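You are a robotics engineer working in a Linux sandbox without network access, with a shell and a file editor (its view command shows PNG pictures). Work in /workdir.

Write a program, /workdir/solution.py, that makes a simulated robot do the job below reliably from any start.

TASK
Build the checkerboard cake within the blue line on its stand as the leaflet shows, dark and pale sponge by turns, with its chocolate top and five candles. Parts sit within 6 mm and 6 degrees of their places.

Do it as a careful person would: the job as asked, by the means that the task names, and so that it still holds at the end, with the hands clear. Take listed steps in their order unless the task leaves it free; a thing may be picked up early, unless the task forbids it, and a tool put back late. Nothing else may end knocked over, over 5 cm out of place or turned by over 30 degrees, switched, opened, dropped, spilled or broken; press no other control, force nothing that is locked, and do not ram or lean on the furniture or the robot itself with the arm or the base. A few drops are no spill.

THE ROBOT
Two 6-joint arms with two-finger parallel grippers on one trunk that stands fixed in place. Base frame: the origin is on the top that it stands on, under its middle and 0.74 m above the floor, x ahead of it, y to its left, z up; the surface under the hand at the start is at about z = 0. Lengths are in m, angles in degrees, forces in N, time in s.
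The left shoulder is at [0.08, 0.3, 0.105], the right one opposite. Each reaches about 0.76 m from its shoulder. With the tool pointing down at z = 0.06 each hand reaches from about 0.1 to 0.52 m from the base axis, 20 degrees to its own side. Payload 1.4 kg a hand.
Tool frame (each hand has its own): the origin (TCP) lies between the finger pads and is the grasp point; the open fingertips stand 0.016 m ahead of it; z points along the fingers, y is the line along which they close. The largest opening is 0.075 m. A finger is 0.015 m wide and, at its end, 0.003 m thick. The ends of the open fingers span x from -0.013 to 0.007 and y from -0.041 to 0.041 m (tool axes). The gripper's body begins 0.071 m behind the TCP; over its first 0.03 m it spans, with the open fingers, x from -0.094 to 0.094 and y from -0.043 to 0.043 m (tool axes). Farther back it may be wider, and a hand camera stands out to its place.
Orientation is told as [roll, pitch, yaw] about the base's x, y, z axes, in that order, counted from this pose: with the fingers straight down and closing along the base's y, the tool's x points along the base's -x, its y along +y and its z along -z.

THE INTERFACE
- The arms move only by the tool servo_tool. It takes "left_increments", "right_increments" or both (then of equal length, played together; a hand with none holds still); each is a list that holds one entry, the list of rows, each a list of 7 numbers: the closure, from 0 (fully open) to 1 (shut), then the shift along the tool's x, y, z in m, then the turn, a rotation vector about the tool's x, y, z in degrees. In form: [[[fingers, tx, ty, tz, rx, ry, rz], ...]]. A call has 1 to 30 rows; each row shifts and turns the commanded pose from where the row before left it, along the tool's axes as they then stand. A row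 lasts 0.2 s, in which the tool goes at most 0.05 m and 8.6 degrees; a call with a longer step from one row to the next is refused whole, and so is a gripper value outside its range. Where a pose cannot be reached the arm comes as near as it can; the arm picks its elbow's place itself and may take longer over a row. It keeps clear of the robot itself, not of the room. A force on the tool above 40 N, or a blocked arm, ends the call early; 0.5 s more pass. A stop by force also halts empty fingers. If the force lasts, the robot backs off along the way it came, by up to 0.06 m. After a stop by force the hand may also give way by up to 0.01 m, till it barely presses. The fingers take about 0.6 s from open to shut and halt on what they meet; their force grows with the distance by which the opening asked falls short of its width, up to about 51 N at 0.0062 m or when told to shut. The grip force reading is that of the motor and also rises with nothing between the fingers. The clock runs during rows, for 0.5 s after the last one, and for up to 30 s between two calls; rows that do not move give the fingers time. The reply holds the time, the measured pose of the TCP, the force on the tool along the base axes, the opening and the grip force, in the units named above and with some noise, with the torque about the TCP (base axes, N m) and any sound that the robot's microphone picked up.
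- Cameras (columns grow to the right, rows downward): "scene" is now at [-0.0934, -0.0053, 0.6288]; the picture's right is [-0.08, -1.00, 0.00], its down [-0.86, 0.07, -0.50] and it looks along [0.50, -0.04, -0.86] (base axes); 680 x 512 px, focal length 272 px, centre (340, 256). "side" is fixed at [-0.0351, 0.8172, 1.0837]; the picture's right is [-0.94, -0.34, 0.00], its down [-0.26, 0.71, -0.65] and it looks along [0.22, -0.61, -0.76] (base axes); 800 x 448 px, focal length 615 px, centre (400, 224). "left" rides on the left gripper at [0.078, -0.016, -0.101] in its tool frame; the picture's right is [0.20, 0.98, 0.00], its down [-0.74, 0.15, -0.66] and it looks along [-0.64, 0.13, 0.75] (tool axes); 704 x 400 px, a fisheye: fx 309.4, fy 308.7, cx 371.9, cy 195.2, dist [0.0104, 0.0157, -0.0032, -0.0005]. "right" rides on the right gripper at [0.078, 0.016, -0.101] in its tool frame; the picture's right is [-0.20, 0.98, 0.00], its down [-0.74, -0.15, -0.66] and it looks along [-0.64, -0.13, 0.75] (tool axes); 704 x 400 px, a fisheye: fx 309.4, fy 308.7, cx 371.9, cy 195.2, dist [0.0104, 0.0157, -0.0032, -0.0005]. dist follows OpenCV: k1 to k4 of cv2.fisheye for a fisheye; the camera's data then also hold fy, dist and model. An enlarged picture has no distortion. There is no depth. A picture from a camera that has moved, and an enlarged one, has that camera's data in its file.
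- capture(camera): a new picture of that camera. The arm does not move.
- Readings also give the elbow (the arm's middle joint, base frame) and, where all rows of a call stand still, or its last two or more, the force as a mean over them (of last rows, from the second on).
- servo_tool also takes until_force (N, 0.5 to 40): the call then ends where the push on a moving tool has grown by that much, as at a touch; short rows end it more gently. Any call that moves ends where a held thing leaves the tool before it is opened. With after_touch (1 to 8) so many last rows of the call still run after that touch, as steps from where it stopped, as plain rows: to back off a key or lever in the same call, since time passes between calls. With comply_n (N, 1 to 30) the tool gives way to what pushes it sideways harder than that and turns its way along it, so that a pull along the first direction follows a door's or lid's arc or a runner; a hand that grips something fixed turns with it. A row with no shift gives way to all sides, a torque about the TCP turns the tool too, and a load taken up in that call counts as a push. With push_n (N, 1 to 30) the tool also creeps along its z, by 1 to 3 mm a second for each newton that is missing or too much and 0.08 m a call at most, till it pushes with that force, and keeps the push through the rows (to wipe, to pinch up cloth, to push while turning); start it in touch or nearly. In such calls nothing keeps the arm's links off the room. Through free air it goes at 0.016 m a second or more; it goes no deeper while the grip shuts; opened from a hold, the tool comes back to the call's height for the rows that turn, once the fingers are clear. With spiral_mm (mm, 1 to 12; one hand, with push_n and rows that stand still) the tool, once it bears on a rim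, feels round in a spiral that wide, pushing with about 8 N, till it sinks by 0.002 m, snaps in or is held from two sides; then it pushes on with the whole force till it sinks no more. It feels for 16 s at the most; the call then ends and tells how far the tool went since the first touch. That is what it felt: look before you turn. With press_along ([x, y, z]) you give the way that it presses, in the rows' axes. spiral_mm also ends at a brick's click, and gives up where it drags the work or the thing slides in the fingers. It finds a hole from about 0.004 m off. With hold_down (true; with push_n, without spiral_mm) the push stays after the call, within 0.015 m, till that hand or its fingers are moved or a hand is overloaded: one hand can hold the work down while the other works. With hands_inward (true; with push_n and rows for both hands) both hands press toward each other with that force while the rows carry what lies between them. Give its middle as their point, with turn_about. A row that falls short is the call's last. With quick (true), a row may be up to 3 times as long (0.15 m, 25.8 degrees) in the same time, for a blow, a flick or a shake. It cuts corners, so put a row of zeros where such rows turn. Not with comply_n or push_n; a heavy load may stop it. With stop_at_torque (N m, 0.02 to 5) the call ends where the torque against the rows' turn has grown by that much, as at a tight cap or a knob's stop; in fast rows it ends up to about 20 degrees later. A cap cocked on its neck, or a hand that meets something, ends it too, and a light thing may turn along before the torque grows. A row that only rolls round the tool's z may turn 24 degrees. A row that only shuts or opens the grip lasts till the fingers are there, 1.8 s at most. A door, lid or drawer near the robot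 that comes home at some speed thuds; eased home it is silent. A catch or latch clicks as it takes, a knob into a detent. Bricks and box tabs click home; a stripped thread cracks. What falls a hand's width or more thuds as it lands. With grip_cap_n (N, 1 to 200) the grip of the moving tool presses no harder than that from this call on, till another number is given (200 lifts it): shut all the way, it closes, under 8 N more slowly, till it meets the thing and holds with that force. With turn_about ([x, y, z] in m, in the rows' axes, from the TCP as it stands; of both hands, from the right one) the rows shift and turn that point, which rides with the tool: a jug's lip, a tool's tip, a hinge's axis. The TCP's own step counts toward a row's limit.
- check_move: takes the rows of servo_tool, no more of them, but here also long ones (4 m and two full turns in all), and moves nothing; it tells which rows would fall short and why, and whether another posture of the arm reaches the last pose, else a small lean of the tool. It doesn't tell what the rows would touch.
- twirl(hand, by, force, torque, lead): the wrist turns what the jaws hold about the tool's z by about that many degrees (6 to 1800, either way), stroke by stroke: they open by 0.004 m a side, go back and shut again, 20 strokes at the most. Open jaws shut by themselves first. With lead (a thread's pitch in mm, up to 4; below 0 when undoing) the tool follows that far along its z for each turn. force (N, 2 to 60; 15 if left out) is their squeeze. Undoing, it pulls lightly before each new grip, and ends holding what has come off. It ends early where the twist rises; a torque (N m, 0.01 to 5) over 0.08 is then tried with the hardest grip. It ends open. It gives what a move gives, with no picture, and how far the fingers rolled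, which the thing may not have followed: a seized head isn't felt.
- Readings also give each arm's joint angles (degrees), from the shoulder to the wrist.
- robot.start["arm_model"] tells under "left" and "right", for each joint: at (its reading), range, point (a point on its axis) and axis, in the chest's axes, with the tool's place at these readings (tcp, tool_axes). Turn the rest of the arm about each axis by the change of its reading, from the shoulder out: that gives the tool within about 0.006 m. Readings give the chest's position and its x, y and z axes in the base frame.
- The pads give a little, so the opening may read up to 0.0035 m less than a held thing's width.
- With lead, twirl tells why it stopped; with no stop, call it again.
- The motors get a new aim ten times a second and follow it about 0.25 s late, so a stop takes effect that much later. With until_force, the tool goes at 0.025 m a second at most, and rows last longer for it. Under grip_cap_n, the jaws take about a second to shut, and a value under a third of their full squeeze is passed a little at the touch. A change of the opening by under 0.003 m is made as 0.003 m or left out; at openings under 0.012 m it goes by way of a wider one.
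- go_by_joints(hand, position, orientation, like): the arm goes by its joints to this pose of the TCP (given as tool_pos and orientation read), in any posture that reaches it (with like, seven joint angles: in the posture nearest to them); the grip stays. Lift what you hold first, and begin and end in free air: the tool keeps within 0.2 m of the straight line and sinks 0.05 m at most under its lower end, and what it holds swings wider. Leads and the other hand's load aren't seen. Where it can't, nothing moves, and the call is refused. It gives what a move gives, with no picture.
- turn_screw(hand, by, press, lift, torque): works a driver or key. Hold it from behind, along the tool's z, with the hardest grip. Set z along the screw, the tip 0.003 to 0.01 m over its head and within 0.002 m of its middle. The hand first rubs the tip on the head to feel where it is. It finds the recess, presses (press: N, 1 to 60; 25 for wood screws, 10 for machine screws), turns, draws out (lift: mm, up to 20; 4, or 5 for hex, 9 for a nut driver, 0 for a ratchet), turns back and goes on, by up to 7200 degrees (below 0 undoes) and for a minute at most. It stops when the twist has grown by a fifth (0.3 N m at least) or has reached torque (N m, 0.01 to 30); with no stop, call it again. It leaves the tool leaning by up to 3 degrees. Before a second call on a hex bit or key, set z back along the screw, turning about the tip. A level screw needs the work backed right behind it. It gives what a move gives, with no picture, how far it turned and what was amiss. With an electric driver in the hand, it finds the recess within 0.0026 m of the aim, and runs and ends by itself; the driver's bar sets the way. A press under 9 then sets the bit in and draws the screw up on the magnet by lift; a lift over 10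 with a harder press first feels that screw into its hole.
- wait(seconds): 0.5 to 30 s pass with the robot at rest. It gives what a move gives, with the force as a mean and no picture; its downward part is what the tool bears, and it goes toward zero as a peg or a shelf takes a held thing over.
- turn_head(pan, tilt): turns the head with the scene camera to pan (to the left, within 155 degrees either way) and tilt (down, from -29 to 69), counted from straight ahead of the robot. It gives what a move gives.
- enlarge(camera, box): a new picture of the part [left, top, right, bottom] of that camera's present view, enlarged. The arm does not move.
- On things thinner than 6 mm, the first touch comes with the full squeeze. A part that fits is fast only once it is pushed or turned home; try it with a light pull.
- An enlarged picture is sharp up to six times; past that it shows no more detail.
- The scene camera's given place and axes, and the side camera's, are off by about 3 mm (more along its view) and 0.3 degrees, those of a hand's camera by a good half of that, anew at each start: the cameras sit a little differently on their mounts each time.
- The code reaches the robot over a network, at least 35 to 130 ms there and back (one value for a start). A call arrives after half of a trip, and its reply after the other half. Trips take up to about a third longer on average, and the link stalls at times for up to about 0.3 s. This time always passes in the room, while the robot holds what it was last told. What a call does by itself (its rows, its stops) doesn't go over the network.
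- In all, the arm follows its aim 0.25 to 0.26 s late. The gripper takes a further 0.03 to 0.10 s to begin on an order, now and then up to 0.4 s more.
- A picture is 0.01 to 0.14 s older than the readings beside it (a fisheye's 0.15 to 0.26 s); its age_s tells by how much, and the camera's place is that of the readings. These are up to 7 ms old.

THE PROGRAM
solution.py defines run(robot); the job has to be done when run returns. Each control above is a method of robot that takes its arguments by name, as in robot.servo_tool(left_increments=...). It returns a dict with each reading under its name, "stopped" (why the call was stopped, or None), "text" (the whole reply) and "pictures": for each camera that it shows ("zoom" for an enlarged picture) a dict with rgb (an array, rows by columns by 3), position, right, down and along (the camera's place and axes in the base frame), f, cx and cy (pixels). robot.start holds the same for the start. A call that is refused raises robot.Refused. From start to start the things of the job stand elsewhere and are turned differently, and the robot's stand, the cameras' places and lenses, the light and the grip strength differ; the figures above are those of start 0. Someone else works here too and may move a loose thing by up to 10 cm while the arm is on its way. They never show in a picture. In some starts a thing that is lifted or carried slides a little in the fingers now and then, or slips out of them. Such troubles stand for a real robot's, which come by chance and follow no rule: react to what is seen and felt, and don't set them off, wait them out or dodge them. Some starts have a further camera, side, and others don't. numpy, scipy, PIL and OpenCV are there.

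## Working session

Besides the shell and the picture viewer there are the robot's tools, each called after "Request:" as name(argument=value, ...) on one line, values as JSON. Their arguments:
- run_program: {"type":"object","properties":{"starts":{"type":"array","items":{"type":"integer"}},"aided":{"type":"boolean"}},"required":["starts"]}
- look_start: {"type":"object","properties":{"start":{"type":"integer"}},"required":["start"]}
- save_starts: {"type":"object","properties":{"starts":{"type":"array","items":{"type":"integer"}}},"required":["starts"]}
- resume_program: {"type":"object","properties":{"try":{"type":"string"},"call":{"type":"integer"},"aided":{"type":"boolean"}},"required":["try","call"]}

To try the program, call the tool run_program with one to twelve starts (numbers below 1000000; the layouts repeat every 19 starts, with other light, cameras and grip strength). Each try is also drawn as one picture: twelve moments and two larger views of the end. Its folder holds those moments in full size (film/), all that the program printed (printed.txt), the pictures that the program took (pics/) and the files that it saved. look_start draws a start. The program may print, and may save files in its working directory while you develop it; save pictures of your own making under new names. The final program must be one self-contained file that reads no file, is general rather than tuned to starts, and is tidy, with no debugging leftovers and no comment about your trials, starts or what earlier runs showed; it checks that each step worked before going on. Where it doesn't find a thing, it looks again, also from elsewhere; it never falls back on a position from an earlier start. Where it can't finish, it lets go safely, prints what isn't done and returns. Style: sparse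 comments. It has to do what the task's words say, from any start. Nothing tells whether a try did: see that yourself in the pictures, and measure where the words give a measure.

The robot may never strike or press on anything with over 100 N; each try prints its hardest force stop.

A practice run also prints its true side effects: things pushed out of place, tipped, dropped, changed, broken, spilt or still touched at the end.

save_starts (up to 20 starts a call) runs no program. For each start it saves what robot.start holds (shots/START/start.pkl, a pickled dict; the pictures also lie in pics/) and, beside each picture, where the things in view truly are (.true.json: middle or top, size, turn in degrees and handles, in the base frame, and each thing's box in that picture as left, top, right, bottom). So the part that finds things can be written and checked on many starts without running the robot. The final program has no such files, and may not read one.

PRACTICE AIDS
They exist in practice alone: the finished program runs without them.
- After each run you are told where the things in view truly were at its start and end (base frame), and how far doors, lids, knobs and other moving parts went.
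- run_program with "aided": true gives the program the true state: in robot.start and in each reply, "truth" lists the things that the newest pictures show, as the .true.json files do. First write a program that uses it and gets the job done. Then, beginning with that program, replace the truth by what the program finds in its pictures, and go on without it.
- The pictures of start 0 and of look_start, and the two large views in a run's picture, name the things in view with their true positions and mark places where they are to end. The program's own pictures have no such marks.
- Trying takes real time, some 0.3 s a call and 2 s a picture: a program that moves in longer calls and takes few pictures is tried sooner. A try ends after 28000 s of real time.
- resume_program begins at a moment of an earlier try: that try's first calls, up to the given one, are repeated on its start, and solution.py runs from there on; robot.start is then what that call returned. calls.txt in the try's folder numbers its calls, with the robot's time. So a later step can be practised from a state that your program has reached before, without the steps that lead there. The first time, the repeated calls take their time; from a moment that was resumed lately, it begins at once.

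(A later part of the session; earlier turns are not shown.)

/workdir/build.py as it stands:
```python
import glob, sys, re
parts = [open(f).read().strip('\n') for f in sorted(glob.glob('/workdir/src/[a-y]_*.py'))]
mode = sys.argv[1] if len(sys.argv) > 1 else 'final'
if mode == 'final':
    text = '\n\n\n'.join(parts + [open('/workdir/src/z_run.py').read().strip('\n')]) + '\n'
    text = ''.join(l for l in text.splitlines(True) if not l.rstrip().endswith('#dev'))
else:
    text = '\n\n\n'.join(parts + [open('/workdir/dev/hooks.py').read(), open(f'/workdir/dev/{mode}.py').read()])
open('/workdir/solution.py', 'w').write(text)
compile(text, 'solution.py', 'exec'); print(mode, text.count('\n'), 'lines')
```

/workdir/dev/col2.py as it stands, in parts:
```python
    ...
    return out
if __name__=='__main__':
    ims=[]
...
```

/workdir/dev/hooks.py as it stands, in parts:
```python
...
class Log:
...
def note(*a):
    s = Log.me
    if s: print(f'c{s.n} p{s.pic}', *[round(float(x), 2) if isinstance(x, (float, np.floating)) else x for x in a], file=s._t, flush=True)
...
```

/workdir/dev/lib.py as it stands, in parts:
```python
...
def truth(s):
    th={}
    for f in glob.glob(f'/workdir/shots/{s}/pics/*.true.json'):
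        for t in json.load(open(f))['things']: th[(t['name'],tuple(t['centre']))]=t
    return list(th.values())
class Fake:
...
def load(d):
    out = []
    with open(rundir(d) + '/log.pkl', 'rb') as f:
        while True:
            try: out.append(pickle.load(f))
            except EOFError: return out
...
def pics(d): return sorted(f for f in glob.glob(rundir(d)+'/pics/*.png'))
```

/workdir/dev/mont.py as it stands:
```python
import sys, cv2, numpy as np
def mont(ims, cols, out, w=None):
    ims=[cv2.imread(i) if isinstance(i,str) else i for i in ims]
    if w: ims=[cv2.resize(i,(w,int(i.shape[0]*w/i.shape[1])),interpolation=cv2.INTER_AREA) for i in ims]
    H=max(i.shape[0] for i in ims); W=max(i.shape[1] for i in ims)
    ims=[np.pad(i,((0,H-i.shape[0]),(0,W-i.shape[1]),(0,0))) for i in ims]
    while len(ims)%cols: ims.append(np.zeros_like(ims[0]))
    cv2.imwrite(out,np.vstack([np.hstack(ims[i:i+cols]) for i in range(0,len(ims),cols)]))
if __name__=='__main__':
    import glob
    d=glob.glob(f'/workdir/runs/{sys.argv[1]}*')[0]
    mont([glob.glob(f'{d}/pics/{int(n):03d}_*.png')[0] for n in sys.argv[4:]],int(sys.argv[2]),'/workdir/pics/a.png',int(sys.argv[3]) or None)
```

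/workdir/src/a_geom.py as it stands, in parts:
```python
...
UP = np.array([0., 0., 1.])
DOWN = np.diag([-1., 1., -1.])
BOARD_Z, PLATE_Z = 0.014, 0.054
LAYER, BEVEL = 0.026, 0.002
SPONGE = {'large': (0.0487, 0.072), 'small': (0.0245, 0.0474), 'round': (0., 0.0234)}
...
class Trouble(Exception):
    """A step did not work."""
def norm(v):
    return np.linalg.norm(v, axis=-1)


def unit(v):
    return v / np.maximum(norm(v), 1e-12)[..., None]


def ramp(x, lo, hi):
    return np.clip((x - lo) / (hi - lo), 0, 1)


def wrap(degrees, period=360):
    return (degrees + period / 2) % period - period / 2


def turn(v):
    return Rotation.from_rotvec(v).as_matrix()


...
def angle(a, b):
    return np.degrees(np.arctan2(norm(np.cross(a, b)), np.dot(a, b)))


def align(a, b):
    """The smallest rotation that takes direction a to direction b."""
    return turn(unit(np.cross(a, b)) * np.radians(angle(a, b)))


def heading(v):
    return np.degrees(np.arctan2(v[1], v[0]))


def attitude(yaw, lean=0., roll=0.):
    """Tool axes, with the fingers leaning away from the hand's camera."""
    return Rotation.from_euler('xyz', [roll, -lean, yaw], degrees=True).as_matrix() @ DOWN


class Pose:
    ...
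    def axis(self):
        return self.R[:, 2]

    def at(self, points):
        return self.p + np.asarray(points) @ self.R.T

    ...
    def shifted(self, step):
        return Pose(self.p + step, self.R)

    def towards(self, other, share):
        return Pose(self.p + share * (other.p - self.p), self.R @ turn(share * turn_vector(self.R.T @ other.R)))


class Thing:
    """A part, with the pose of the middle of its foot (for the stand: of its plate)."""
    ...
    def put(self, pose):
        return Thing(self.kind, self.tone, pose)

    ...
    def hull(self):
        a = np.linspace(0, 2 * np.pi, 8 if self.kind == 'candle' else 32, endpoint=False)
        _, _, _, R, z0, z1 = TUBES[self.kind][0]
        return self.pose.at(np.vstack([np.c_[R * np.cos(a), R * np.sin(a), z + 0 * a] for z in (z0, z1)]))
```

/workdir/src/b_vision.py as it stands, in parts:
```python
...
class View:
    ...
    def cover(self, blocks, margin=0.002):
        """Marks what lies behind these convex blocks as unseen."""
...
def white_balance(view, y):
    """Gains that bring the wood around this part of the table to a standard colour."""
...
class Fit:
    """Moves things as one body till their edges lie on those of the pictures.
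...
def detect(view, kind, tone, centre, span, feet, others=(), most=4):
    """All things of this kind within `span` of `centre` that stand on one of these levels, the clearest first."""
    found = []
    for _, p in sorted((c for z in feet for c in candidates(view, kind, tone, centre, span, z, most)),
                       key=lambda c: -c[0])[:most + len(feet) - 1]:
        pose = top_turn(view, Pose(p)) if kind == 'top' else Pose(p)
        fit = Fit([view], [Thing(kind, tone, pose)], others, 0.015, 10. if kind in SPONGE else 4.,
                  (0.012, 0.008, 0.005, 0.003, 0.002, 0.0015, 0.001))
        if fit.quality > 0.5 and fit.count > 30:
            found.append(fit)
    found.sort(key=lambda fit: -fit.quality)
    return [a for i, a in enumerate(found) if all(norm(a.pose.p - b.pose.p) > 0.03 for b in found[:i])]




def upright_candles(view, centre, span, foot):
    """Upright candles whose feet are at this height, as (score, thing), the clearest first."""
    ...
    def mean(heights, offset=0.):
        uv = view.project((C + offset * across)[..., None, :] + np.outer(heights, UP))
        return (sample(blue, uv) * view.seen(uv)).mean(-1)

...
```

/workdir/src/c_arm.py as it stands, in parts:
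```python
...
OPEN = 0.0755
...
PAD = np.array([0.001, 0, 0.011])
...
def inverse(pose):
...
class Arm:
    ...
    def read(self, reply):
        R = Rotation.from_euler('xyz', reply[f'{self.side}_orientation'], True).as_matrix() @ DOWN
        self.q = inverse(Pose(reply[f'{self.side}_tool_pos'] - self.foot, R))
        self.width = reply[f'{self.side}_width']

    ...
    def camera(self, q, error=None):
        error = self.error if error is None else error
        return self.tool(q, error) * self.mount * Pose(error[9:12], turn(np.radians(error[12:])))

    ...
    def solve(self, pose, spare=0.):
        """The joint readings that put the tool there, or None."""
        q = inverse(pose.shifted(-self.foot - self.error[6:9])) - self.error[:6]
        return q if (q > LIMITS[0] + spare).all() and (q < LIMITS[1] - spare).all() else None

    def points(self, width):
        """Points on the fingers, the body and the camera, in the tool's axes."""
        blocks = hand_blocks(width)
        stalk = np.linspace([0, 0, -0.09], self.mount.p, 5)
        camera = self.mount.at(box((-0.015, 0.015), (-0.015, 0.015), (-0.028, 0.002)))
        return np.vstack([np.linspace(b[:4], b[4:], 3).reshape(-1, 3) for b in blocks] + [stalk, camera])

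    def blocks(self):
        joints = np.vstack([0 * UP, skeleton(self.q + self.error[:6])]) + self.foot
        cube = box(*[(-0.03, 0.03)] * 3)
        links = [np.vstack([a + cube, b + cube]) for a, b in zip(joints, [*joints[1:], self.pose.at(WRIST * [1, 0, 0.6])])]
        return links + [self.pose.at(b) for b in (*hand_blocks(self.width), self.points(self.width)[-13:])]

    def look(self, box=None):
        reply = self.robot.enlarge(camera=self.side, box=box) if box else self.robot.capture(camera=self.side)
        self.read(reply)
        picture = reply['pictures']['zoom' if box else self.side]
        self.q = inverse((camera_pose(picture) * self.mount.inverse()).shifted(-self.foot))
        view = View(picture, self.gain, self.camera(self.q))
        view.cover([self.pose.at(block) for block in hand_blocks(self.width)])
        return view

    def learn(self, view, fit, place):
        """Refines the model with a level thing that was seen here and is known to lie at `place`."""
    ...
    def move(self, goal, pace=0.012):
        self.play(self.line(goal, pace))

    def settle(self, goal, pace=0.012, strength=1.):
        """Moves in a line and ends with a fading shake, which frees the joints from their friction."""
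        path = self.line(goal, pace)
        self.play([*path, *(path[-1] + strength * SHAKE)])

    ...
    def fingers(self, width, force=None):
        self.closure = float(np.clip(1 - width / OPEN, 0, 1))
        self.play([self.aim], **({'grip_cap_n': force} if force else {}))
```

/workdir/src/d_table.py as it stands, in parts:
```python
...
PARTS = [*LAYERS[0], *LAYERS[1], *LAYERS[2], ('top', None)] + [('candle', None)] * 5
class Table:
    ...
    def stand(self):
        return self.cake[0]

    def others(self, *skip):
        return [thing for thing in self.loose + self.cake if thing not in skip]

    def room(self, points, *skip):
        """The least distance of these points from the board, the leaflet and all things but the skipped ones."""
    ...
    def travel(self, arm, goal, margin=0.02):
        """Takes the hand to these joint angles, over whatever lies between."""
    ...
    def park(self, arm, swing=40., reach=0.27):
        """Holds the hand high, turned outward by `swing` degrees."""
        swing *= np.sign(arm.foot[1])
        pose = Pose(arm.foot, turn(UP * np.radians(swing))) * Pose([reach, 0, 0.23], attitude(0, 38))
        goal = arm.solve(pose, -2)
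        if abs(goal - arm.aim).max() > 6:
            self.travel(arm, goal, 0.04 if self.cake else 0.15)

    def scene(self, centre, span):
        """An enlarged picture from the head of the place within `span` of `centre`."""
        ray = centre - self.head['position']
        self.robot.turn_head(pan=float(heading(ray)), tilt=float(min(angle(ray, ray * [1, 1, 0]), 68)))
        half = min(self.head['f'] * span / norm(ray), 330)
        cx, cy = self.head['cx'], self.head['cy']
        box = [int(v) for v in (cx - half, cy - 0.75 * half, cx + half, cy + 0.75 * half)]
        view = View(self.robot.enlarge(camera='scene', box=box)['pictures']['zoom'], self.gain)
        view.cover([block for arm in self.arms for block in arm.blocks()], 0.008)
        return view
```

View /workdir/pics/a.png

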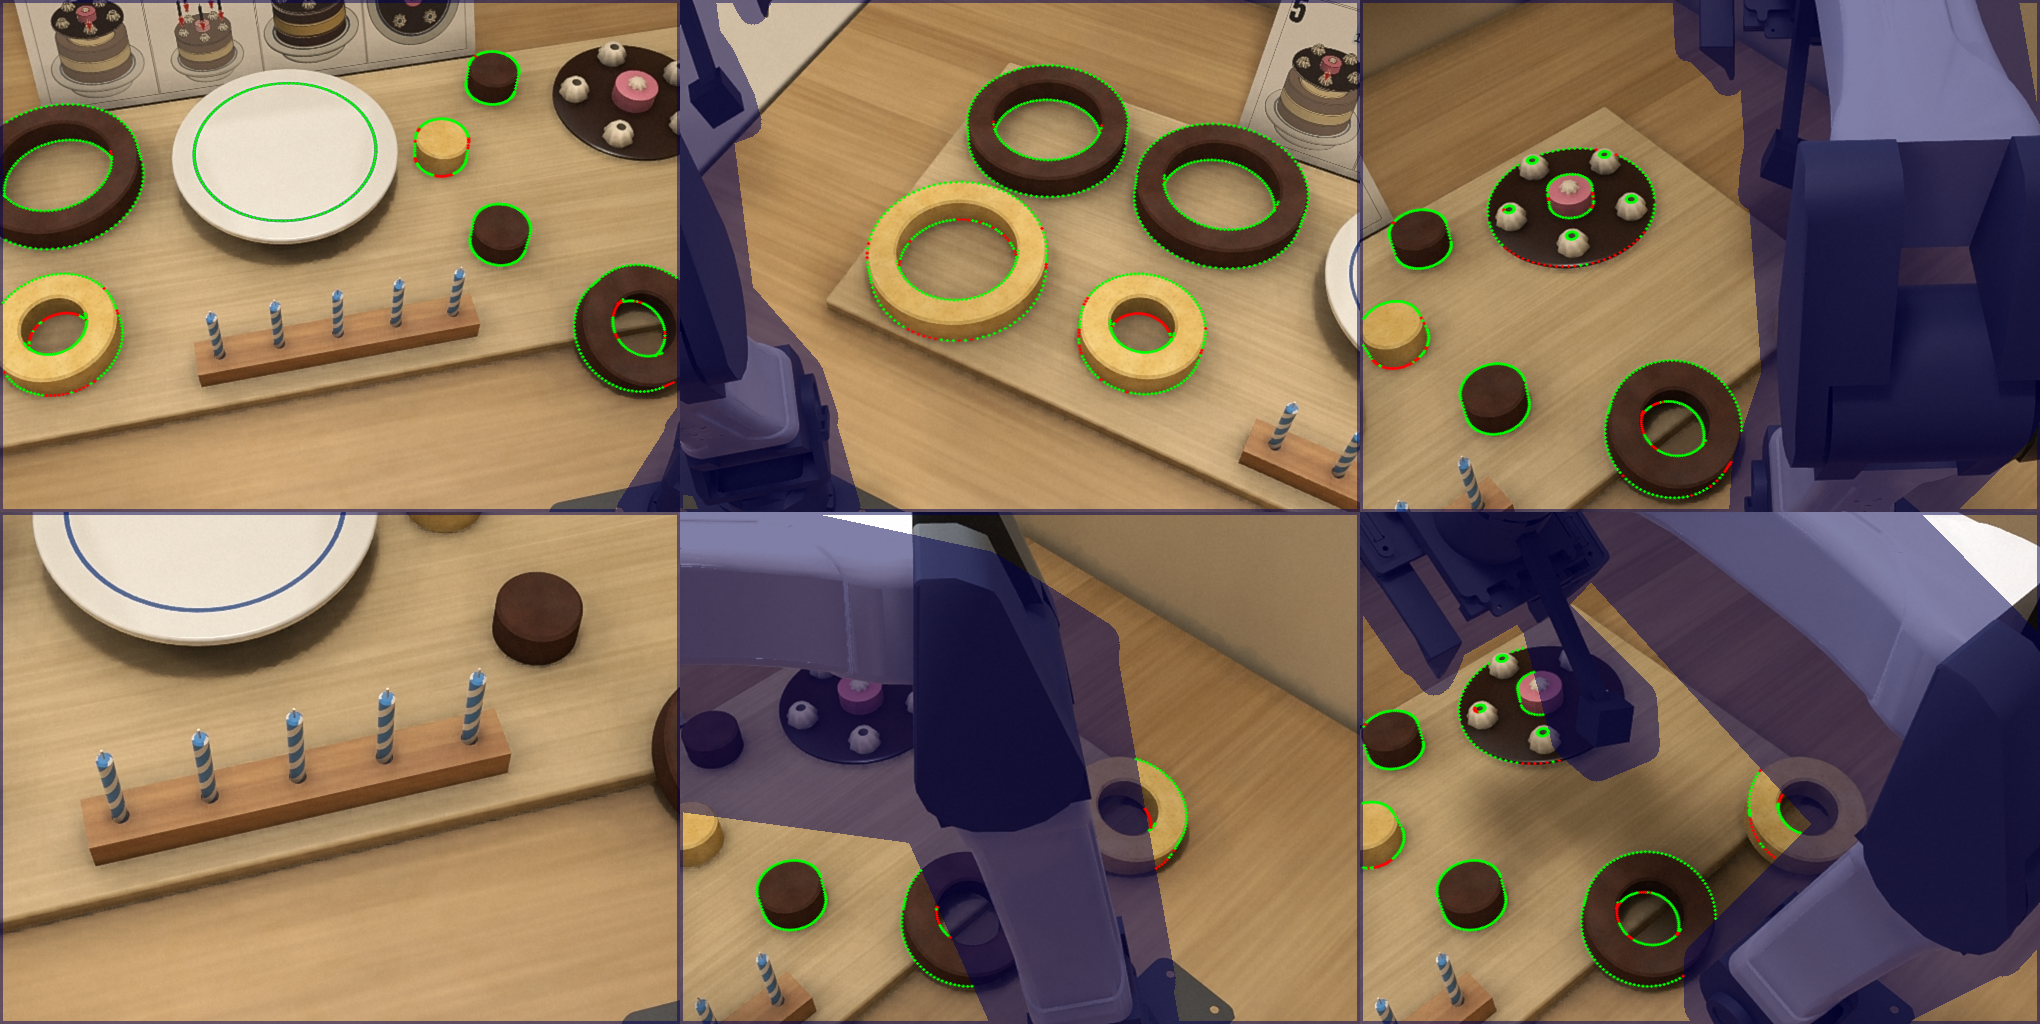

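```bash
cd /workdir; sed -i 's/cube = box(\*\[(-0.03, 0.03)\] \* 3)/cube = box(*[(-0.02, 0.02)] * 3)/' src/c_arm.py
sed -i 's/for block in arm.blocks()\], 0.008)/for block in arm.blocks()])/' src/d_table.py
cat >> src/d_table.py <<'E'

    def missing(self):
        wanted = PARTS[len(self.cake) - 1:]
        for thing in self.loose:
            wanted.remove((thing.kind, thing.tone))
        return wanted

    def find_stand(self):
        for swing in (40, 0, -30):
            for arm in self.arms:
                self.park(arm, swing)
            for y in (-0.15, 0.15, -0.45, 0.45):
                centre = np.array([0.38, y, PLATE_Z])
                view = self.scene(centre, 0.28)
                for fit in detect(view, 'stand', None, centre, 0.25, [PLATE_Z]):
                    if fit.quality > 0.7 and fit.count > 100:
                        self.cake = [fit.things[0].put(levelled(fit.pose, view.eye, PLATE_Z))]
                        self.gain = white_balance(view, y)
                        return
        raise Trouble('the stand is nowhere to be seen')

    def scan(self, centre):
        """The loose parts in one picture from the head, as (score, thing)."""
        view = self.scene(centre, 0.28)
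        view.cover([thing.hull() for thing in self.cake])
        found = []
        for kind, tone in set(PARTS[len(self.cake) - 1:]):
            if kind == 'candle':
                found += [(100 * score, thing) for score, thing in upright_candles(view, centre, 0.25, RACK_Z)]
                continue
            for fit in detect(view, kind, tone, centre, 0.25, [BOARD_Z], self.cake):
                pose = fit.pose
                if angle(pose.axis, UP) < 5:
                    pose = levelled(pose, view.eye, BOARD_Z if pose.p[0] > self.stand.pose.p[0] - 0.2 else 0.)
                if self.room(pose.p[None] + 0.03 * UP) > 0 and abs(fit.pose.p[2] - 0.015) < 0.035:
                    found.append((fit.quality * fit.count * (2 if kind == 'round' else 1), fit.things[0].put(pose)))
        return found

    def survey(self):
        """Maps the loose parts anew, moving the arms out of the line of sight till all have been seen well."""
        self.loose, found = [], []
        for arm in self.arms:
            self.park(arm)
        rounds = [(None, 0, 0, y) for y in (0, 0.3, -0.3)]
        rounds += [(arm, *place, np.sign(arm.foot[1]) * 0.3) for arm in self.arms for place in ((-50, 0.42), (0, 0.27))]
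        for index, (arm, swing, reach, y) in enumerate(rounds):
            if arm:
                self.park(arm, swing, reach)
            self.loose = []
            found += self.scan(np.array([0.32, self.stand.pose.p[1] + y, 0.02]))
            weakest = 1000
            for score, thing in sorted(found, key=lambda f: -f[0]):
                apart = all(norm((thing.pose.p - other.pose.p)[:2]) > 0.7 * max(thing.radius + other.radius, 0.03)
                            for other in self.loose)
                if apart and (thing.kind, thing.tone) in self.missing():
                    self.loose.append(thing)
                    weakest = min(weakest, score)
            note('survey', index, len(self.missing()), weakest)  #dev
            if not self.missing() and weakest > 60:
                break
        for arm in self.arms:
            self.park(arm)
        for t in self.loose: note(' ', t, t.pose.p * 1e3, angle(t.pose.axis, UP), miss(t))  #dev

    def calibrate(self, arm):
        """Compares what the hand's camera sees of the larger things with the map, from several poses."""
        marks = [self.stand] + [thing for thing in self.loose if thing.kind != 'candle' and thing.pose.axis[2] > 0.9999]
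        large = sorted((mark for mark in marks if mark.radius > 0.06), key=lambda m: norm(m.pose.p - arm.foot))
        height = max(0.16, max(thing.hull()[:, 2].max() for thing in self.cake) + 0.07)
        for mark, twist in [(mark, twist) for mark in large[:3] for twist in (-25, 25)]:
            ray = (mark.pose.p - arm.foot) * [1, 1, 0]
            p = arm.foot + unit(ray) * np.clip(norm(ray) - 0.03, 0.28, 0.43) + height * UP
            goals = [arm.solve(Pose(p, attitude(heading(ray) + twist, lean))) for lean in range(16, 50, 4)]
            self.travel(arm, next(q for q in goals if q is not None), 0.045)
            view = arm.look()
            span = 0.025 if len(arm.sightings) > 3 else 0.06
            for thing in marks:
                if angle(thing.pose.p - view.eye, view.pose.axis) < 40:
                    feet = thing.pose.p[2] + np.array([0, -0.25, 0.25]) * span
                    fits = detect(view, thing.kind, thing.tone, thing.pose.p, span, feet, self.others(thing), 1)
                    if fits and fits[0].quality > 0.6 and fits[0].count > 50:
                        arm.learn(view, fits[0], thing.pose.p)
                        note('  learn', thing, fits[0].quality, fits[0].count, (fits[0].pose.p - thing.pose.p) * 1e3, np.degrees(fits[0].pose.axis[:2]))  #dev
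        note('calibrated', arm.side, arm.error * np.repeat([1, 1e3, 1], [6, 6, 3]))  #dev
        if len(arm.sightings) < 3:
            raise Trouble(f'the {arm.side} hand camera does not find the parts')
E
python3 - <<'E'
import re
p='/workdir/src/b_vision.py'; s=open(p).read()
s=s.replace("""0.015, 10. if kind in SPONGE else 4.,
                  (0.012,""","""0.015, 10. if kind == 'small' else 4.,
                  (0.012,""")
s+='''

def levelled(pose, eye, z):
    """The pose made level and slid along the line of sight to this height."""
    ray = pose.p - eye
    return Pose(pose.p + ray * (z - pose.p[2]) / ray[2], align(pose.axis, UP) @ pose.R)
'''
open(p,'w').write(s)
p='/workdir/src/a_geom.py'; s=open(p).read()
s=s.replace("BOARD_Z, PLATE_Z = 0.014, 0.054","BOARD_Z, RACK_Z, PLATE_Z = 0.014, 0.019, 0.054")
s=s.replace('''def attitude(yaw, lean=0., roll=0.):
    """Tool axes, with the fingers leaning away from the hand's camera."""
    return Rotation.from_euler('xyz', [roll, -lean, yaw], degrees=True).as_matrix() @ DOWN
''','''def attitude(yaw, lean):
    """Tool axes, with the fingers leaning away from the hand's camera."""
    return Rotation.from_euler('yz', [-lean, yaw], degrees=True).as_matrix() @ DOWN
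''')
s=s.replace('''    def towards(self''','''    def spun(self, degrees):
        return Pose(self.p, self.R @ turn(UP * np.radians(degrees)))

    def towards(self''')
open(p,'w').write(s)
E
cat >> dev/hooks.py <<'E'
NAMES={'birthday candle':('candle',None),'cake stand':('stand',None),'chocolate cake top':('top',None),'chocolate sponge round':('round','dark'),'vanilla sponge round':('round','pale'),'large chocolate sponge ring':('large','dark'),'large vanilla sponge ring':('large','pale'),'small chocolate sponge ring':('small','dark'),'small vanilla sponge ring':('small','pale')}
def true_of(t):
    s = Log.me
    if not s or not s.truth: return None
    T = s.truth['things'] if isinstance(s.truth, dict) else s.truth
    T = [x for x in T if NAMES.get(x['name']) == (t.kind, t.tone)]
    mid = t.pose.at([0, 0, {'stand': -.02, 'top': .012, 'candle': .035}.get(t.kind, .013)])
    return (min(T, key=lambda x: norm(x['centre'] - mid)), mid) if T else None
def miss(t):
    r = true_of(t)
    return '' if r is None else f"| true {np.array(r[0]['centre']) * 1e3} t{r[0].get('tilt')} miss {(r[1] - r[0]['centre']) * 1e3}"
E
cat > src/e_baker.py <<'E'
# ---------------------------------------------------------------- the job

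# For each kind: height of the pads above the foot, width between them, room to spare on each side, force.
GRIPS = {'large': (0.011, 0.0233, 0.011, 4.), 'small': (0.0195, 0.0229, 0.009, 4.), 'round': (0.0195, 0.0468, 0.009, 4.),
         'top': (0.0125, 0.0388, 0.009, 5.), 'candle': (0.052, 0.0078, 0.011, 5.)}
LIFT = 0.04


class Baker(Table):
    def grips(self, kind):
        """Tool poses that hold this kind of part, in the part's axes, each with its cost."""
        wall = np.mean(SPONGE[kind]) if kind in ('large', 'small') else 0
        for lean in range(0, 48, 4):
            for side in ((1, -1) if wall else (1,)):
                yield Pose([0, side * wall, GRIPS[kind][0]], attitude(0, lean)) * Pose(-PAD), (lean / 20) ** 2

    def approach(self, arm, pose, grip, spins, points, skip):
        """The best spin of the grip about the part at this pose, as (cost, spin), or None."""
        options = []
        for spin in spins:
            tool = pose.spun(spin) * grip
            if abs(wrap(heading(-tool.R[:, 0] + tool.axis) - heading(pose.p - arm.foot))) < 110:
                joints = [arm.solve(tool, 3), arm.solve(tool.shifted(LIFT * pose.axis), 1.5)]
                if joints[0] is not None and joints[1] is not None:
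                    options.append((((joints[0][4:] / [25, 60]) ** 2).sum() + ramp(joints[0][2], 60, 30), spin, tool))
        best = None
        for cost, spin, tool in sorted(options, key=lambda o: o[0]):
            if best and cost > best[0]:
                break
            gap = self.room(tool.at(points), *skip)
            cost += 6 * ramp(gap, 0.012, 0) ** 2
            if gap > 0.001 and (not best or cost < best[0]):
                best = cost, spin
        return best

    def plan(self, thing, goal):
        """The easiest way to bring the thing to its goal, as (cost, arm, grip, spin at the pick, spin at the goal)."""
        _, width, spare, _ = GRIPS[thing.kind]
        plans = []
        for arm in self.arms:
            wide, narrow = arm.points(width + 2 * spare), arm.points(width + 0.008)
            for grip, cost in self.grips(thing.kind):
                spins = np.arange(-180, 180, 12)
                pick = self.approach(arm, thing.pose, grip, spins, wide, [thing])
                if pick and thing.kind == 'top':
                    spins = pick[1] + np.arange(5) * 72
                place = pick and self.approach(arm, goal, grip, spins, narrow, [thing])
                if place:
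                    plans.append((cost + pick[0] + place[0] + (not arm.sightings), arm, grip, pick[1], place[1]))
        return min(plans, key=lambda plan: plan[0], default=None)

    def use(self, arm):
        for other in self.arms:
            if other is not arm:
                self.park(other)
        if not arm.sightings:
            self.calibrate(arm)

    def locate(self, view, thing, shift=0.008):
        """Measures a thing where it is expected."""
        tilt = 6. if thing.kind == 'small' else 0.7
        fit = Fit([view], [thing], self.others(thing), shift, tilt)
        note('  locate', thing, fit.quality, fit.count, (fit.pose.p - thing.pose.p) * 1e3, np.degrees(fit.pose.axis[:2]), fit.spread[:3] * 1e3, miss(fit.things[0]))  #dev
        if fit.quality < 0.5 or fit.count < 25:
            raise Trouble(f'the {thing} is not where it was')
        thing.pose = fit.pose

    def check_hold(self, arm, view):
        """Measures how the thing sits in the fingers."""
        held = arm.held.put(arm.pose * arm.held.pose)
        fit = Fit([view], [held], self.others(), 0.003, 2. if held.kind == 'round' else 4.)
        note('  held', fit.quality, fit.count, (fit.pose.p - held.pose.p) @ arm.pose.R * 1e3, np.degrees(fit.pose.axis[:2]), fit.spread[:3] * 1e3, arm.width * 1e3, miss(fit.things[0]))  #dev
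        if fit.quality < 0.4 or fit.count < 20:
            raise Trouble(f'the {held} is not seen in the hand')
        arm.held.pose = arm.pose.inverse() * fit.pose
        return fit.pose

    def pick(self, arm, thing, grip, spin):
        _, width, spare, force = GRIPS[thing.kind]
        arm.closure = 1 - (width + 2 * spare) / OPEN
        self.travel(arm, arm.solve((thing.pose.spun(spin) * grip).shifted(LIFT * thing.pose.axis), -2))
        for height in (0.022, 0):
            self.locate(arm.look(), thing)
            arm.settle((thing.pose.spun(spin) * grip).shifted(height * thing.pose.axis))
            note('  off', (arm.pose.p - arm.tool(arm.aim).p) * 1e3, arm.q - arm.aim)  #dev
        self.locate(arm.look(), thing)
        arm.fingers(0, force)
        note('  gripped', arm.width * 1e3, Log.me.last[arm.side + '_grip_force'])  #dev
        self.loose.remove(thing)
        arm.held = thing.put(arm.pose.inverse() * thing.pose)
        self.check_hold(arm, arm.look())
        arm.move(arm.pose.shifted(0.03 * thing.pose.axis))
        self.check_hold(arm, arm.look())

    def goal(self):
        """Where the next part belongs, and how far above that it has to be lined up."""
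        index = len(self.cake) - 1
        kind, last = PARTS[index][0], self.cake[-1]
        if kind in ('small', 'round'):
            return Pose(last.pose.p), LAYER + 0.008
        return Pose(self.stand.pose.p + index // 3 * LAYER * UP), 0.01

    def check_cake(self, arm, view):
        held = [arm.held.put(arm.pose * arm.held.pose)] if arm.held else []
        fit = Fit([view], self.cake, held, 0.005, 0.5)
        note('  cake', fit.quality, fit.count, (fit.pose.p - self.stand.pose.p) * 1e3, np.degrees(fit.pose.axis[:2]), fit.spread[:3] * 1e3, miss(fit.things[0]))  #dev
        for thing, moved in zip(self.cake, fit.things):
            thing.pose = moved.pose
        if len(self.cake) > 1:
            last = self.cake[-1]
            fit = Fit([view], [last], held + self.cake[:-1], 0.003, 0.5, (0.004, 0.002, 0.0015, 0.001))
            note('  last', fit.quality, fit.count, (fit.pose.p - last.pose.p) * 1e3, 'rel', (fit.pose.p - self.stand.pose.p) * 1e3, np.degrees(fit.pose.axis[:2]), fit.spread[:3] * 1e3, miss(fit.things[0]))  #dev
            last.pose = fit.pose

    def place(self, arm, grip, spin, offset=0 * UP):
        kind = arm.held.kind
        goal, hover = self.goal()
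        self.travel(arm, arm.solve((goal.spun(spin) * grip).shifted((hover + 0.005) * UP), -2))
        for attempt in range(6):
            view = arm.look()
            held = self.check_hold(arm, view)
            self.check_cake(arm, view)
            goal = self.goal()[0].shifted(offset)
            error = held.p - goal.p - hover * UP
            note(' error', error * 1e3, angle(held.axis, UP))  #dev
            if norm(error[:2]) < 0.0008 and abs(error[2]) < 0.003 and angle(held.axis, UP) < 1.5:
                break
            arm.settle(Pose(goal.p + hover * UP, align(held.axis, UP) @ held.R) * arm.held.pose.inverse())
            note('  off', (arm.pose.p - arm.tool(arm.aim).p) * 1e3, arm.q - arm.aim)  #dev
        depth = 0.015 if kind in ('small', 'round') else 0.
        arm.move(arm.tool(arm.aim).shifted((goal.p[2] + depth - held.p[2]) * UP), 0.003)
        view = arm.look()
        held = self.check_hold(arm, view)
        self.check_cake(arm, view)
        note(' down', (held.p - self.goal()[0].p) * 1e3, angle(held.axis, UP), (arm.pose.p - arm.tool(arm.aim).p) * 1e3)  #dev
        arm.fingers(GRIPS[kind][1] + 0.01)
        self.cake.append(arm.held.put(Pose(np.r_[held.p[:2], goal.p[2]])))
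        arm.held = None
        arm.move(arm.tool(arm.aim).shifted(0.03 * UP))
        self.check_cake(arm, arm.look())

    def add(self, offset=0 * UP):
        kind, tone = PARTS[len(self.cake) - 1]
        goal = self.goal()[0].shifted(0.015 * UP * (kind in ('small', 'round')))
        plans = [(self.plan(thing, goal), thing) for thing in self.loose if (thing.kind, thing.tone) == (kind, tone)]
        (cost, arm, grip, spin, end), thing = min((p for p in plans if p[0]), key=lambda p: p[0][0])
        note('PLAN', thing, arm.side, cost, 'lean', angle(grip.axis, -UP), grip.p * 1e3, spin, end)  #dev
        self.use(arm)
        self.pick(arm, thing, grip, spin)
        self.place(arm, grip, end, offset)
E
cat > dev/x_layer.py <<'E'
def run(robot):
    robot = Log(robot)
    b = Baker(robot)
    b.find_stand(); b.survey()
    for i in range(3): b.add()
E
python3 build.py x_layer
cat > dev/t3.py <<'E'
from lib import *
import time
def world(s):
    b=Baker(Fake(s))
    for t in truth(s):
        k,tone=NAMES[t['name']]; p=np.r_[t['centre'][:2],t['centre'][2]-{'stand': -.02, 'top': .012, 'candle': .035}.get(k, .013)]
        (b.cake if k=='stand' else b.loose).append(Thing(k,tone,Pose(p,turn(np.array([0,-np.radians(t['tilt']),0])))))
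    return b
if __name__=='__main__':
  for s in map(int,sys.argv[1:]):
    b=world(s); out=[]; t0=time.time()
    for i in range(9):
        kind,tone=PARTS[i]
        g=b.goal()[0]; goal=g.shifted(0.015 * UP * (kind in ('small', 'round')))
        plans = [(b.plan(thing, goal), thing) for thing in b.loose if (thing.kind, thing.tone) == (kind, tone)]
        ok=[p for p in plans if p[0]]
        if ok:
            (cost, arm, grip, spin, end), thing = min(ok, key=lambda p: p[0][0]); arm.sightings=[1]
            out.append('%s%s c%.1f l%.0f'%(kind[0],arm.side[0].upper(),cost,angle(grip.axis,-UP)))
        else: thing=plans[0][1]; out.append(kind+' NONE')
        b.loose.remove(thing); b.cake.append(thing.put(g))
    print(s,'%.2f'%b.stand.pose.p[1],'; '.join(out),'%.0fs'%(time.time()-t0))
E
cd dev; python3 t3.py 0 1 18 7 8 14 6
```

```text
x_layer 994 lines
0 -0.07 lL c6.9 l16; sR c5.2 l12; rR c4.2 l12; lL c6.6 l20; sR c5.0 l16; rR c4.8 l16; lL c7.4 l24; sR c5.4 l20; rR c5.4 l20 3s
1 -0.07 lL c6.9 l16; sR c5.2 l12; rR c4.2 l12; lL c6.6 l20; sR c6.2 l16; rR c5.1 l16; lL c7.4 l24; sR c5.4 l20; rR c5.4 l20 3s
18 -0.05 lL c6.5 l16; sR c5.2 l12; rR c4.2 l12; lL c6.2 l20; sR c4.8 l16; rR c4.8 l16; lL c6.9 l24; sR c5.4 l20; rR c5.4 l20 3s
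7 -0.12 lR c7.3 l16; sR c3.8 l8; rR c3.8 l8; lR c8.8 l32; sR c4.5 l12; rR c4.8 l16; lL c10.0 l32; sR c5.0 l16; rR c5.4 l20 3s
8 -0.19 lR c5.2 l4; sR c3.5 l4; rR c3.8 l8; lR c5.3 l12; sR c4.3 l12; rR c4.2 l12; lR c9.8 l36; sR c4.9 l16; rR c5.4 l16 3s
14 -0.22 lR c4.8 l0; sR c3.4 l4; rR c3.8 l8; lR c4.4 l4; sR c4.4 l12; rR c4.2 l12; lR c8.9 l32; sR c5.0 l16; rR c4.8 l16 3s
6 -0.27 lR c4.3 l0; sR c3.3 l4; rR c3.4 l4; lR c3.5 l4; sR c3.9 l8; rR c4.2 l12; lR c6.9 l20; sR c4.8 l16; rR c4.8 l16 3s
```

Request:
run_program(starts=[6], aided=true)

```text
start 6: the program crashed; ended at 34 s after 16 calls; force stops 0; side effects: none; picture: runs/008_start6/film.png
truly, at the start (base frame, m): cake stand middle [0.417, -0.27, 0.034], turned -90.0 degrees; chocolate sponge round middle [0.312, -0.43, 0.027], turned -90.0 degrees; small vanilla sponge ring middle [0.231, -0.669, 0.027], turned 16.0 degrees; large chocolate sponge ring middle [0.454, 0.09, 0.027], turned -90.0 degrees; vanilla sponge round middle [0.406, -0.485, 0.027], turned -8.0 degrees; small chocolate sponge ring middle [0.145, -0.498, 0.013], turned 104.0 degrees; large vanilla sponge ring middle [0.29, 0.09, 0.027], turned -90.0 degrees; chocolate sponge round middle [0.486, -0.462, 0.027], turned 136.0 degrees; small vanilla sponge ring middle [0.292, -0.07, 0.027], turned -90.0 degrees; large chocolate sponge ring middle [0.452, -0.075, 0.027], turned -90.0 degrees; chocolate cake top middle [0.442, -0.6, 0.026], turned -90.0 degrees; birthday candle middle [0.244, -0.19, 0.054], turned -90.0 degrees; birthday candle middle [0.244, -0.235, 0.054], turned -90.0 degrees; birthday candle middle [0.244, -0.28, 0.054], turned -90.0 degrees; birthday candle middle [0.244, -0.325, 0.054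], turned -90.0 degrees; birthday candle middle [0.244, -0.37, 0.054], turned -90.0 degrees
truly, at the end (base frame, m): cake stand middle [0.417, -0.27, 0.034], turned -90.0 degrees; chocolate sponge round middle [0.312, -0.43, 0.027], turned -90.0 degrees; small vanilla sponge ring middle [0.231, -0.669, 0.027], turned 16.0 degrees; large chocolate sponge ring middle [0.454, 0.09, 0.027], turned -90.0 degrees; vanilla sponge round middle [0.406, -0.485, 0.027], turned -8.0 degrees; small chocolate sponge ring middle [0.145, -0.498, 0.013], turned 104.0 degrees; large vanilla sponge ring middle [0.29, 0.09, 0.027], turned -90.0 degrees; chocolate sponge round middle [0.486, -0.462, 0.027], turned 136.0 degrees; small vanilla sponge ring middle [0.292, -0.07, 0.027], turned -90.0 degrees; large chocolate sponge ring middle [0.452, -0.075, 0.027], turned -90.0 degrees; chocolate cake top middle [0.442, -0.6, 0.026], turned -90.0 degrees; birthday candle middle [0.244, -0.19, 0.054], turned -90.0 degrees; birthday candle middle [0.244, -0.235, 0.054], turned -90.0 degrees; birthday candle middle [0.244, -0.28, 0.054], turned -90.0 degrees; birthday candle middle [0.244, -0.325, 0.054], turned -90.0 degrees; birthday candle middle [0.244, -0.37, 0.054], turned -90.0 degrees
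Traceback (most recent call last):
  File "solution.py", line 994, in run
    for i in range(3): b.add()
                       ~~~~~^^
  File "solution.py", line 943, in add
    self.use(arm)
    ~~~~~~~~^^^^^
  File "solution.py", line 852, in use
    self.calibrate(arm)
    ~~~~~~~~~~~~~~^^^^^
  File "solution.py", line 782, in calibrate
    view = arm.look()
  File "solution.py", line 561, in look
    self.read(reply)
    ~~~~~~~~~^^^^^^^
  File "solution.py", line 525, in read
    R = Rotation.from_euler('xyz', reply[f'{self.side}_orientation'], True).as_matrix() @ DOWN
                                   ~~~~~^^^^^^^^^^^^^^^^^^^^^^^^^^^^
KeyError: 'right_orientation'
```

```bash
cd /workdir; python3 - <<'E'
p='/workdir/src/c_arm.py'; s=open(p).read()
s=s.replace("""        self.read(reply)
        picture = reply""","""        picture = reply""")
open(p,'w').write(s)
E
python3 build.py x_layer; cat runs/008_start6/notes.txt
```

```text
x_layer 993 lines
c6 p6 survey 0 5 85.66
c8 p7 survey 1 3 85.66
c10 p8 survey 2 2 85.66
c13 p9 survey 3 0 85.66
c14 p9   dark round [ 315.7 -430.1   14. ] 0.0 | true [ 312. -430.   27.] t0 miss [ 3.7 -0.1  0. ]
c14 p9   dark round [ 489.7 -461.7   14. ] 0.0 | true [ 486. -462.   27.] t0 miss [3.7 0.3 0. ]
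c14 p9   dark large [454.2 -72.3  14. ] 0.0 | true [452. -75.  27.] t0 miss [ 2.2  2.7 -0. ]
c14 p9   dark large [455.9  92.4  14. ] 0.0 | true [454.  90.  27.] t0 miss [1.9 2.4 0. ]
c14 p9   dark small [ 149.1 -498.4    0. ] 0.0 | true [ 145. -498.   13.] t0 miss [ 4.1 -0.4  0. ]
c14 p9   pale large [291.9  92.1  14. ] 0.0 | true [290.  90.  27.] t0 miss [ 1.9  2.1 -0. ]
c14 p9   pale round [ 410.  -483.6   14. ] 0.0 | true [ 406. -485.   27.] t0 miss [4.  1.4 0. ]
c14 p9   pale small [294.1 -67.6  14. ] 0.0 | true [292. -70.  27.] t0 miss [ 2.1  2.4 -0. ]
c14 p9   pale small [ 235.4 -669.1   14. ] 0.0 | true [ 231. -669.   27.] t0 miss [ 4.4 -0.1 -0. ]
c14 p9   candle [ 253.  -374.1   19. ] 0.0 | true [ 244. -370.   54.] t0 miss [ 9.  -4.1  0. ]
c14 p9   candle [ 253.  -327.6   19. ] 0.0 | true [ 244. -325.   54.] t0 miss [ 9.  -2.6  0. ]
c14 p9   candle [ 253.  -191.1   19. ] 0.0 | true [ 244. -190.   54.] t0 miss [ 9.  -1.1  0. ]
c14 p9   top [ 447.3 -601.1   14. ] 0.0 | true [ 442. -600.   26.] t0 miss [ 5.3 -1.1  0. ]
c14 p9   candle [ 251.5 -236.1   19. ] 0.0 | true [ 244. -235.   54.] t0 miss [ 7.5 -1.1  0. ]
c14 p9   candle [ 251.5 -281.1   19. ] 0.0 | true [ 244. -280.   54.] t0 miss [ 7.5 -1.1  0. ]
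c14 p9 PLAN dark large right 4.31 lean 0.0 [  1.  -60.4  22. ] -12 -12
```

Request:
run_program(starts=[6], aided=true)

```text
start 6: the program crashed; ended at 109 s after 62 calls; force stops 0; side effects: sponge small0 is still touched; picture: runs/009_start6/film.png
truly, at the start (base frame, m): cake stand middle [0.417, -0.27, 0.034], turned -90.0 degrees; chocolate sponge round middle [0.312, -0.43, 0.027], turned -90.0 degrees; small vanilla sponge ring middle [0.231, -0.669, 0.027], turned 16.0 degrees; large chocolate sponge ring middle [0.454, 0.09, 0.027], turned -90.0 degrees; vanilla sponge round middle [0.406, -0.485, 0.027], turned -8.0 degrees; small chocolate sponge ring middle [0.145, -0.498, 0.013], turned 104.0 degrees; large vanilla sponge ring middle [0.29, 0.09, 0.027], turned -90.0 degrees; chocolate sponge round middle [0.486, -0.462, 0.027], turned 136.0 degrees; small vanilla sponge ring middle [0.292, -0.07, 0.027], turned -90.0 degrees; large chocolate sponge ring middle [0.452, -0.075, 0.027], turned -90.0 degrees; chocolate cake top middle [0.442, -0.6, 0.026], turned -90.0 degrees; birthday candle middle [0.244, -0.19, 0.054], turned -90.0 degrees; birthday candle middle [0.244, -0.235, 0.054], turned -90.0 degrees; birthday candle middle [0.244, -0.28, 0.054], turned -90.0 degrees; birthday candle middle [0.244, -0.325, 0.054], turned -90.0 degrees; birthday candle middle [0.244, -0.37, 0.054], turned -90.0 degrees
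truly, at the end (base frame, m): cake stand middle [0.417, -0.27, 0.034], turned -90.0 degrees; chocolate sponge round middle [0.312, -0.43, 0.027], turned -90.0 degrees; small vanilla sponge ring middle [0.234, -0.672, 0.027], turned 10.0 degrees; large chocolate sponge ring middle [0.454, 0.09, 0.027], turned -90.0 degrees; vanilla sponge round middle [0.406, -0.485, 0.027], turned -8.0 degrees; small chocolate sponge ring middle [0.145, -0.498, 0.013], turned 104.0 degrees; large vanilla sponge ring middle [0.29, 0.09, 0.027], turned -90.0 degrees; chocolate sponge round middle [0.486, -0.462, 0.027], turned 136.0 degrees; small vanilla sponge ring middle [0.292, -0.07, 0.027], turned -90.0 degrees; large chocolate sponge ring middle [0.416, -0.265, 0.067], turned -91.0 degrees; chocolate cake top middle [0.442, -0.6, 0.026], turned -90.0 degrees; birthday candle middle [0.244, -0.19, 0.054], turned -90.0 degrees; birthday candle middle [0.244, -0.235, 0.054], turned -90.0 degrees; birthday candle middle [0.244, -0.28, 0.054], turned -90.0 degrees; birthday candle middle [0.244, -0.325, 0.054], turned -90.0 degrees; birthday candle middle [0.244, -0.37, 0.054], turned -90.0 degrees
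Traceback (most recent call last):
  File "solution.py", line 993, in run
    for i in range(3): b.add()
                       ~~~~~^^
  File "solution.py", line 943, in add
    self.pick(arm, thing, grip, spin)
    ~~~~~~~~~^^^^^^^^^^^^^^^^^^^^^^^^
  File "solution.py", line 885, in pick
    self.check_hold(arm, arm.look())
    ~~~~~~~~~~~~~~~^^^^^^^^^^^^^^^^^
  File "solution.py", line 868, in check_hold
    raise Trouble(f'the {held} is not seen in the hand')
<run_path>.Trouble: the pale small is not seen in the hand
```

```bash
cd /workdir; sed -n '/learn/,$p' runs/009_start6/notes.txt
```

```text
c16 p10   learn stand 0.85 99.58 [ 5.1 -2.3  1.1] [-2.6 -0.2]
c16 p10   learn pale round 0.91 96.0 [-3.5 -1.8 -0.4] [-2.3  3.3]
c16 p10   learn top 0.62 141.62 [-9.2 -3.5  0.1] [-2.2 -1. ]
c18 p11   learn stand 0.74 91.05 [-0.5  0.5  0.2] [-1.1 -0. ]
c18 p11   learn dark large 0.86 110.47 [ 2.4  2.1 -0.1] [-1.1 -0.6]
c20 p12   learn dark large 0.99 158.72 [-2.2  5.1  0.5] [-0.8 -1. ]
c22 p13   learn dark large 0.95 139.36 [-1.1  4.6  4. ] [-0.3 -1.2]
c22 p13   learn dark large 0.95 166.89 [-0.5  3.6  1.2] [-0.4 -1. ]
c24 p14   learn dark large 0.93 140.29 [-0.2  5.3  2.1] [ 0.2 -1.1]
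c24 p14   learn dark large 0.95 182.55 [ 0.6  4.1 -1.4] [ 0.2 -1. ]
c24 p14   learn pale large 0.81 141.31 [-1.3  4.9  4. ] [-0.2 -1.5]
c26 p15   learn dark large 0.98 190.4 [0.8 1.7 0.3] [ 0.6 -1. ]
c26 p15   learn pale large 0.82 144.44 [-0.4  1.8  3.1] [ 0.5 -1.5]
c26 p15 calibrated right [ 0.1  0.9 -0.9  3.3  0.4  2.7 12.2  1.   1.3  0.7 -0.4 -1.  -0.   0.  -0. ]
c28 p16   locate dark large 0.99 155.0 [-0.2 -1.  -0.5] [ 0.7 -0.2] [0.1 0.1 0.2] | true [452. -75.  27.] t0 miss [ 2.2  1.6 -0.5]
c29 p16   off [0.4 0.6 1.2] [ 0.   0.  -0.4  0.2  0.1 -0.1]
c30 p17   locate dark large 0.98 148.65 [-0.8  0.8 -0.1] [ 0.7 -0.2] [0.1 0.1 0.2] | true [452. -75.  27.] t0 miss [ 1.4  2.4 -0.7]
c31 p17   off [ 0.2  0.4 -0.1] [ 0.1  0.2 -0.2  0.1 -0.   0. ]
c32 p18   locate dark large 0.94 139.48 [0.6 0.3 0.2] [ 0.7 -0.2] [0.1 0.1 0.1] | true [452. -75.  27.] t0 miss [ 2.   2.7 -0.4]
c33 p18   gripped 22.4 2.1
c34 p19   held 0.68 96.07 [-12.1  -4.4   3.9] [-1.2  3.5] [0.3 0.3 0.4] 22.4 | true [460. -77.  28.] t0 miss [ 4.2 -1.7 -5.4]
c36 p20   held 0.73 96.94 [ 2.6 -2.6  5.5] [ 2.5 10. ] [0.3 0.3 0.5] 22.4 | true [458. -78.  47.] t6 miss [ 2.8 -1.6 -3.2]
c38 p21   held 0.5 44.0 [ 1.1 -4.2  8.7] [-2.9 13.2] [0.6 0.9 1.1] 17.6 | true [ 422. -271.   67.] t0 miss [ 5.2 -8.1 -6.4]
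c38 p21   cake 0.88 42.13 [-0.5 -1.6 -0.5] [0.4 0.1] [0.3 0.3 0.7] | true [ 417. -270.   34.] t0 miss [ 2.9  0.2 -0.5]
c38 p21  error [  7.8 -12.4 -15.6] 13.61
c39 p21   off [ 0.3 -1.5 -1.4] [ 0.   0.1  0.1 -0.3 -0.6  0. ]
c40 p22   held 0.57 77.0 [-0.3  2.1  2.9] [-1.2  0.4] [0.3 0.4 0.5] 18.0 | true [ 416. -266.   81.] t11 miss [ 4.3 -3.1 -9. ]
c40 p22   cake 0.91 26.43 [-1.   0.7 -0.5] [0.4 0.1] [0.6 0.3 2.8] | true [ 417. -270.   34.] t0 miss [ 1.9  0.9 -1. ]
c40 p22  error [ 1.5 -0.1 -4. ] 1.23
c41 p22   off [ 0.1 -1.5 -3.3] [-0.   0.2  0.4 -0.5 -0.5 -0.1]
c42 p23   held 0.56 75.92 [-0.2  0.4  0.8] [-0.1  0.4] [0.3 0.4 0.5] 18.0 | true [ 415. -268.   81.] t12 miss [ 4.2 -2.6 -9.6]
c42 p23   cake 0.83 23.21 [-0.1  0.4 -0.3] [0.4 0.1] [0.5 0.3 3. ] | true [ 417. -270.   34.] t0 miss [ 1.8  1.3 -1.4]
c42 p23  error [ 0.3 -2.  -4.3] 0.44
c43 p23   off [-0.  -0.7 -3.9] [ 0.1  0.2  0.5 -0.6 -0.5 -0.2]
c44 p24   held 0.6 79.78 [-0. -0. -0.] [-0.   0.8] [0.3 0.4 0.6] 18.0 | true [ 415. -268.   81.] t11 miss [ 3.7 -1.9 -9.7]
c44 p24   cake 0.84 23.48 [0.1 0.7 0. ] [0.4 0.1] [0.5 0.3 3. ] | true [ 417. -270.   34.] t0 miss [ 1.9  2.  -1.3]
c44 p24  error [-0.3 -2.  -4.3] 0.79
c45 p24   off [ 0.6 -1.2 -2.9] [ 0.1  0.1  0.4 -0.7 -0.5  0. ]
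c46 p25   held 0.57 76.42 [-0.   0.   0.1] [-0.2  0.5] [0.3 0.4 0.6] 18.0 | true [ 416. -268.   82.] t12 miss [  3.7  -1.7 -10. ]
c46 p25   cake 0.86 24.11 [-0.2 -0.2  0.1] [0.4 0.1] [0.5 0.3 3. ] | true [ 417. -270.   34.] t0 miss [ 1.7  1.8 -1.3]
c46 p25  error [ 0.9 -1.6 -3.7] 0.58
c47 p25   off [ 1.  -0.4 -2.8] [ 0.2  0.2  0.2 -0.6 -0.6 -0.2]
c48 p26   held 0.57 76.08 [ 0.  -0.  -0.1] [-0.   0.7] [0.3 0.4 0.5] 18.0 | true [ 416. -267.   82.] t11 miss [ 3.8 -2.3 -9.3]
c48 p26   cake 0.85 24.68 [ 0.  -0.1  0.3] [0.4 0.1] [0.5 0.3 2.8] | true [ 417. -270.   34.] t0 miss [ 1.7  1.6 -1. ]
c48 p26  error [ 1.  -1.2 -3.4] 0.69
c49 p26   off [ 2.  -1.5 -2.6] [ 0.1  0.5 -0.2 -0.4 -0.5 -0.1]
c51 p27   held 0.63 86.0 [-1.  -0.9  0.2] [-3.8  4. ] [0.3 0.4 0.5] 18.0 | true [ 416. -267.   78.] t9 miss [ 3.  -2.8 -9.4]
c51 p27   cake 0.82 23.04 [ 0.3 -0.5  0.3] [0.4 0.1] [0.5 0.3 2.9] | true [ 417. -270.   34.] t0 miss [ 2.   1.2 -0.7]
c51 p27  down [ 0.8 -2.   2.3] 5.52 [ 0.5 -1.2  0.2]
c54 p28   cake 0.8 153.65 [-2.6  7.5  0.8] [1.2 0.1] [0.1 0.1 0.2] | true [ 417. -270.   34.] t0 miss [-0.9  8.7  0.1]
c54 p28   last 0.96 151.57 [-0. -0.  0.] rel [ 0.8 -2.  -0.3] [ 1.  -0.1] [0.1 0.1 0.2] | true [ 416. -265.   67.] t0 miss [ 1.5  1.7 -0.2]
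c54 p28 PLAN pale small right 3.2 lean 4.0 [  0.2 -35.9  30.5] -72 24
c56 p29   locate pale small 0.79 142.55 [-3.6 -2.3  5.9] [1.1 2. ] [0.1 0.2 0.2] | true [ 231. -669.   27.] t0 miss [ 1.2 -1.9  5.9]
c57 p29   off [ 1.2  1.  -0.7] [ 0.2 -0.3  0.6 -0.5 -0.1 -0.3]
c58 p30   locate pale small 0.76 131.89 [0.8 0.1 0.5] [1.3 1.6] [0.1 0.2 0.2] | true [ 231. -669.   27.] t0 miss [ 2.1 -1.9  6.4]
c59 p30   off [ 1.3 -0.2  0.2] [ 0.1 -0.2  0.2 -0.3  0.1 -0.3]
c60 p31   locate pale small 0.68 112.88 [-0.3 -0.4 -0.2] [1.2 1.6] [0.1 0.2 0.2] | true [ 231. -669.   27.] t0 miss [ 1.7 -2.3  6.1]
c61 p31   gripped 19.2 5.9
c62 p32   held 0.18 25.91 [-4.5 -0.9  2.7] [ 0.1 -0.7] [0.6 0.5 0.7] 19.2 | true [ 234. -672.   27.] t0 miss [-1.3 -4.2  3.7]
```

```bash
cd /workdir/dev; cat > m.py <<'E'
from lib import *
# m.py RUN cols width k... : k counts the pictures as the notes do
def pic(run,k):
    return [f for f in pics(run) if not f.split('/')[-1].startswith('000')][k-1-len(load(run)[0][3]['pictures'])]
if __name__=='__main__':
    mont([pic(sys.argv[1],int(k)) for k in sys.argv[4:]],int(sys.argv[2]),'/workdir/pics/a.png',int(sys.argv[3]) or None)
E
python3 m.py 009 2 0 18 19 20 21 31 32
```

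```text
(no output)
```

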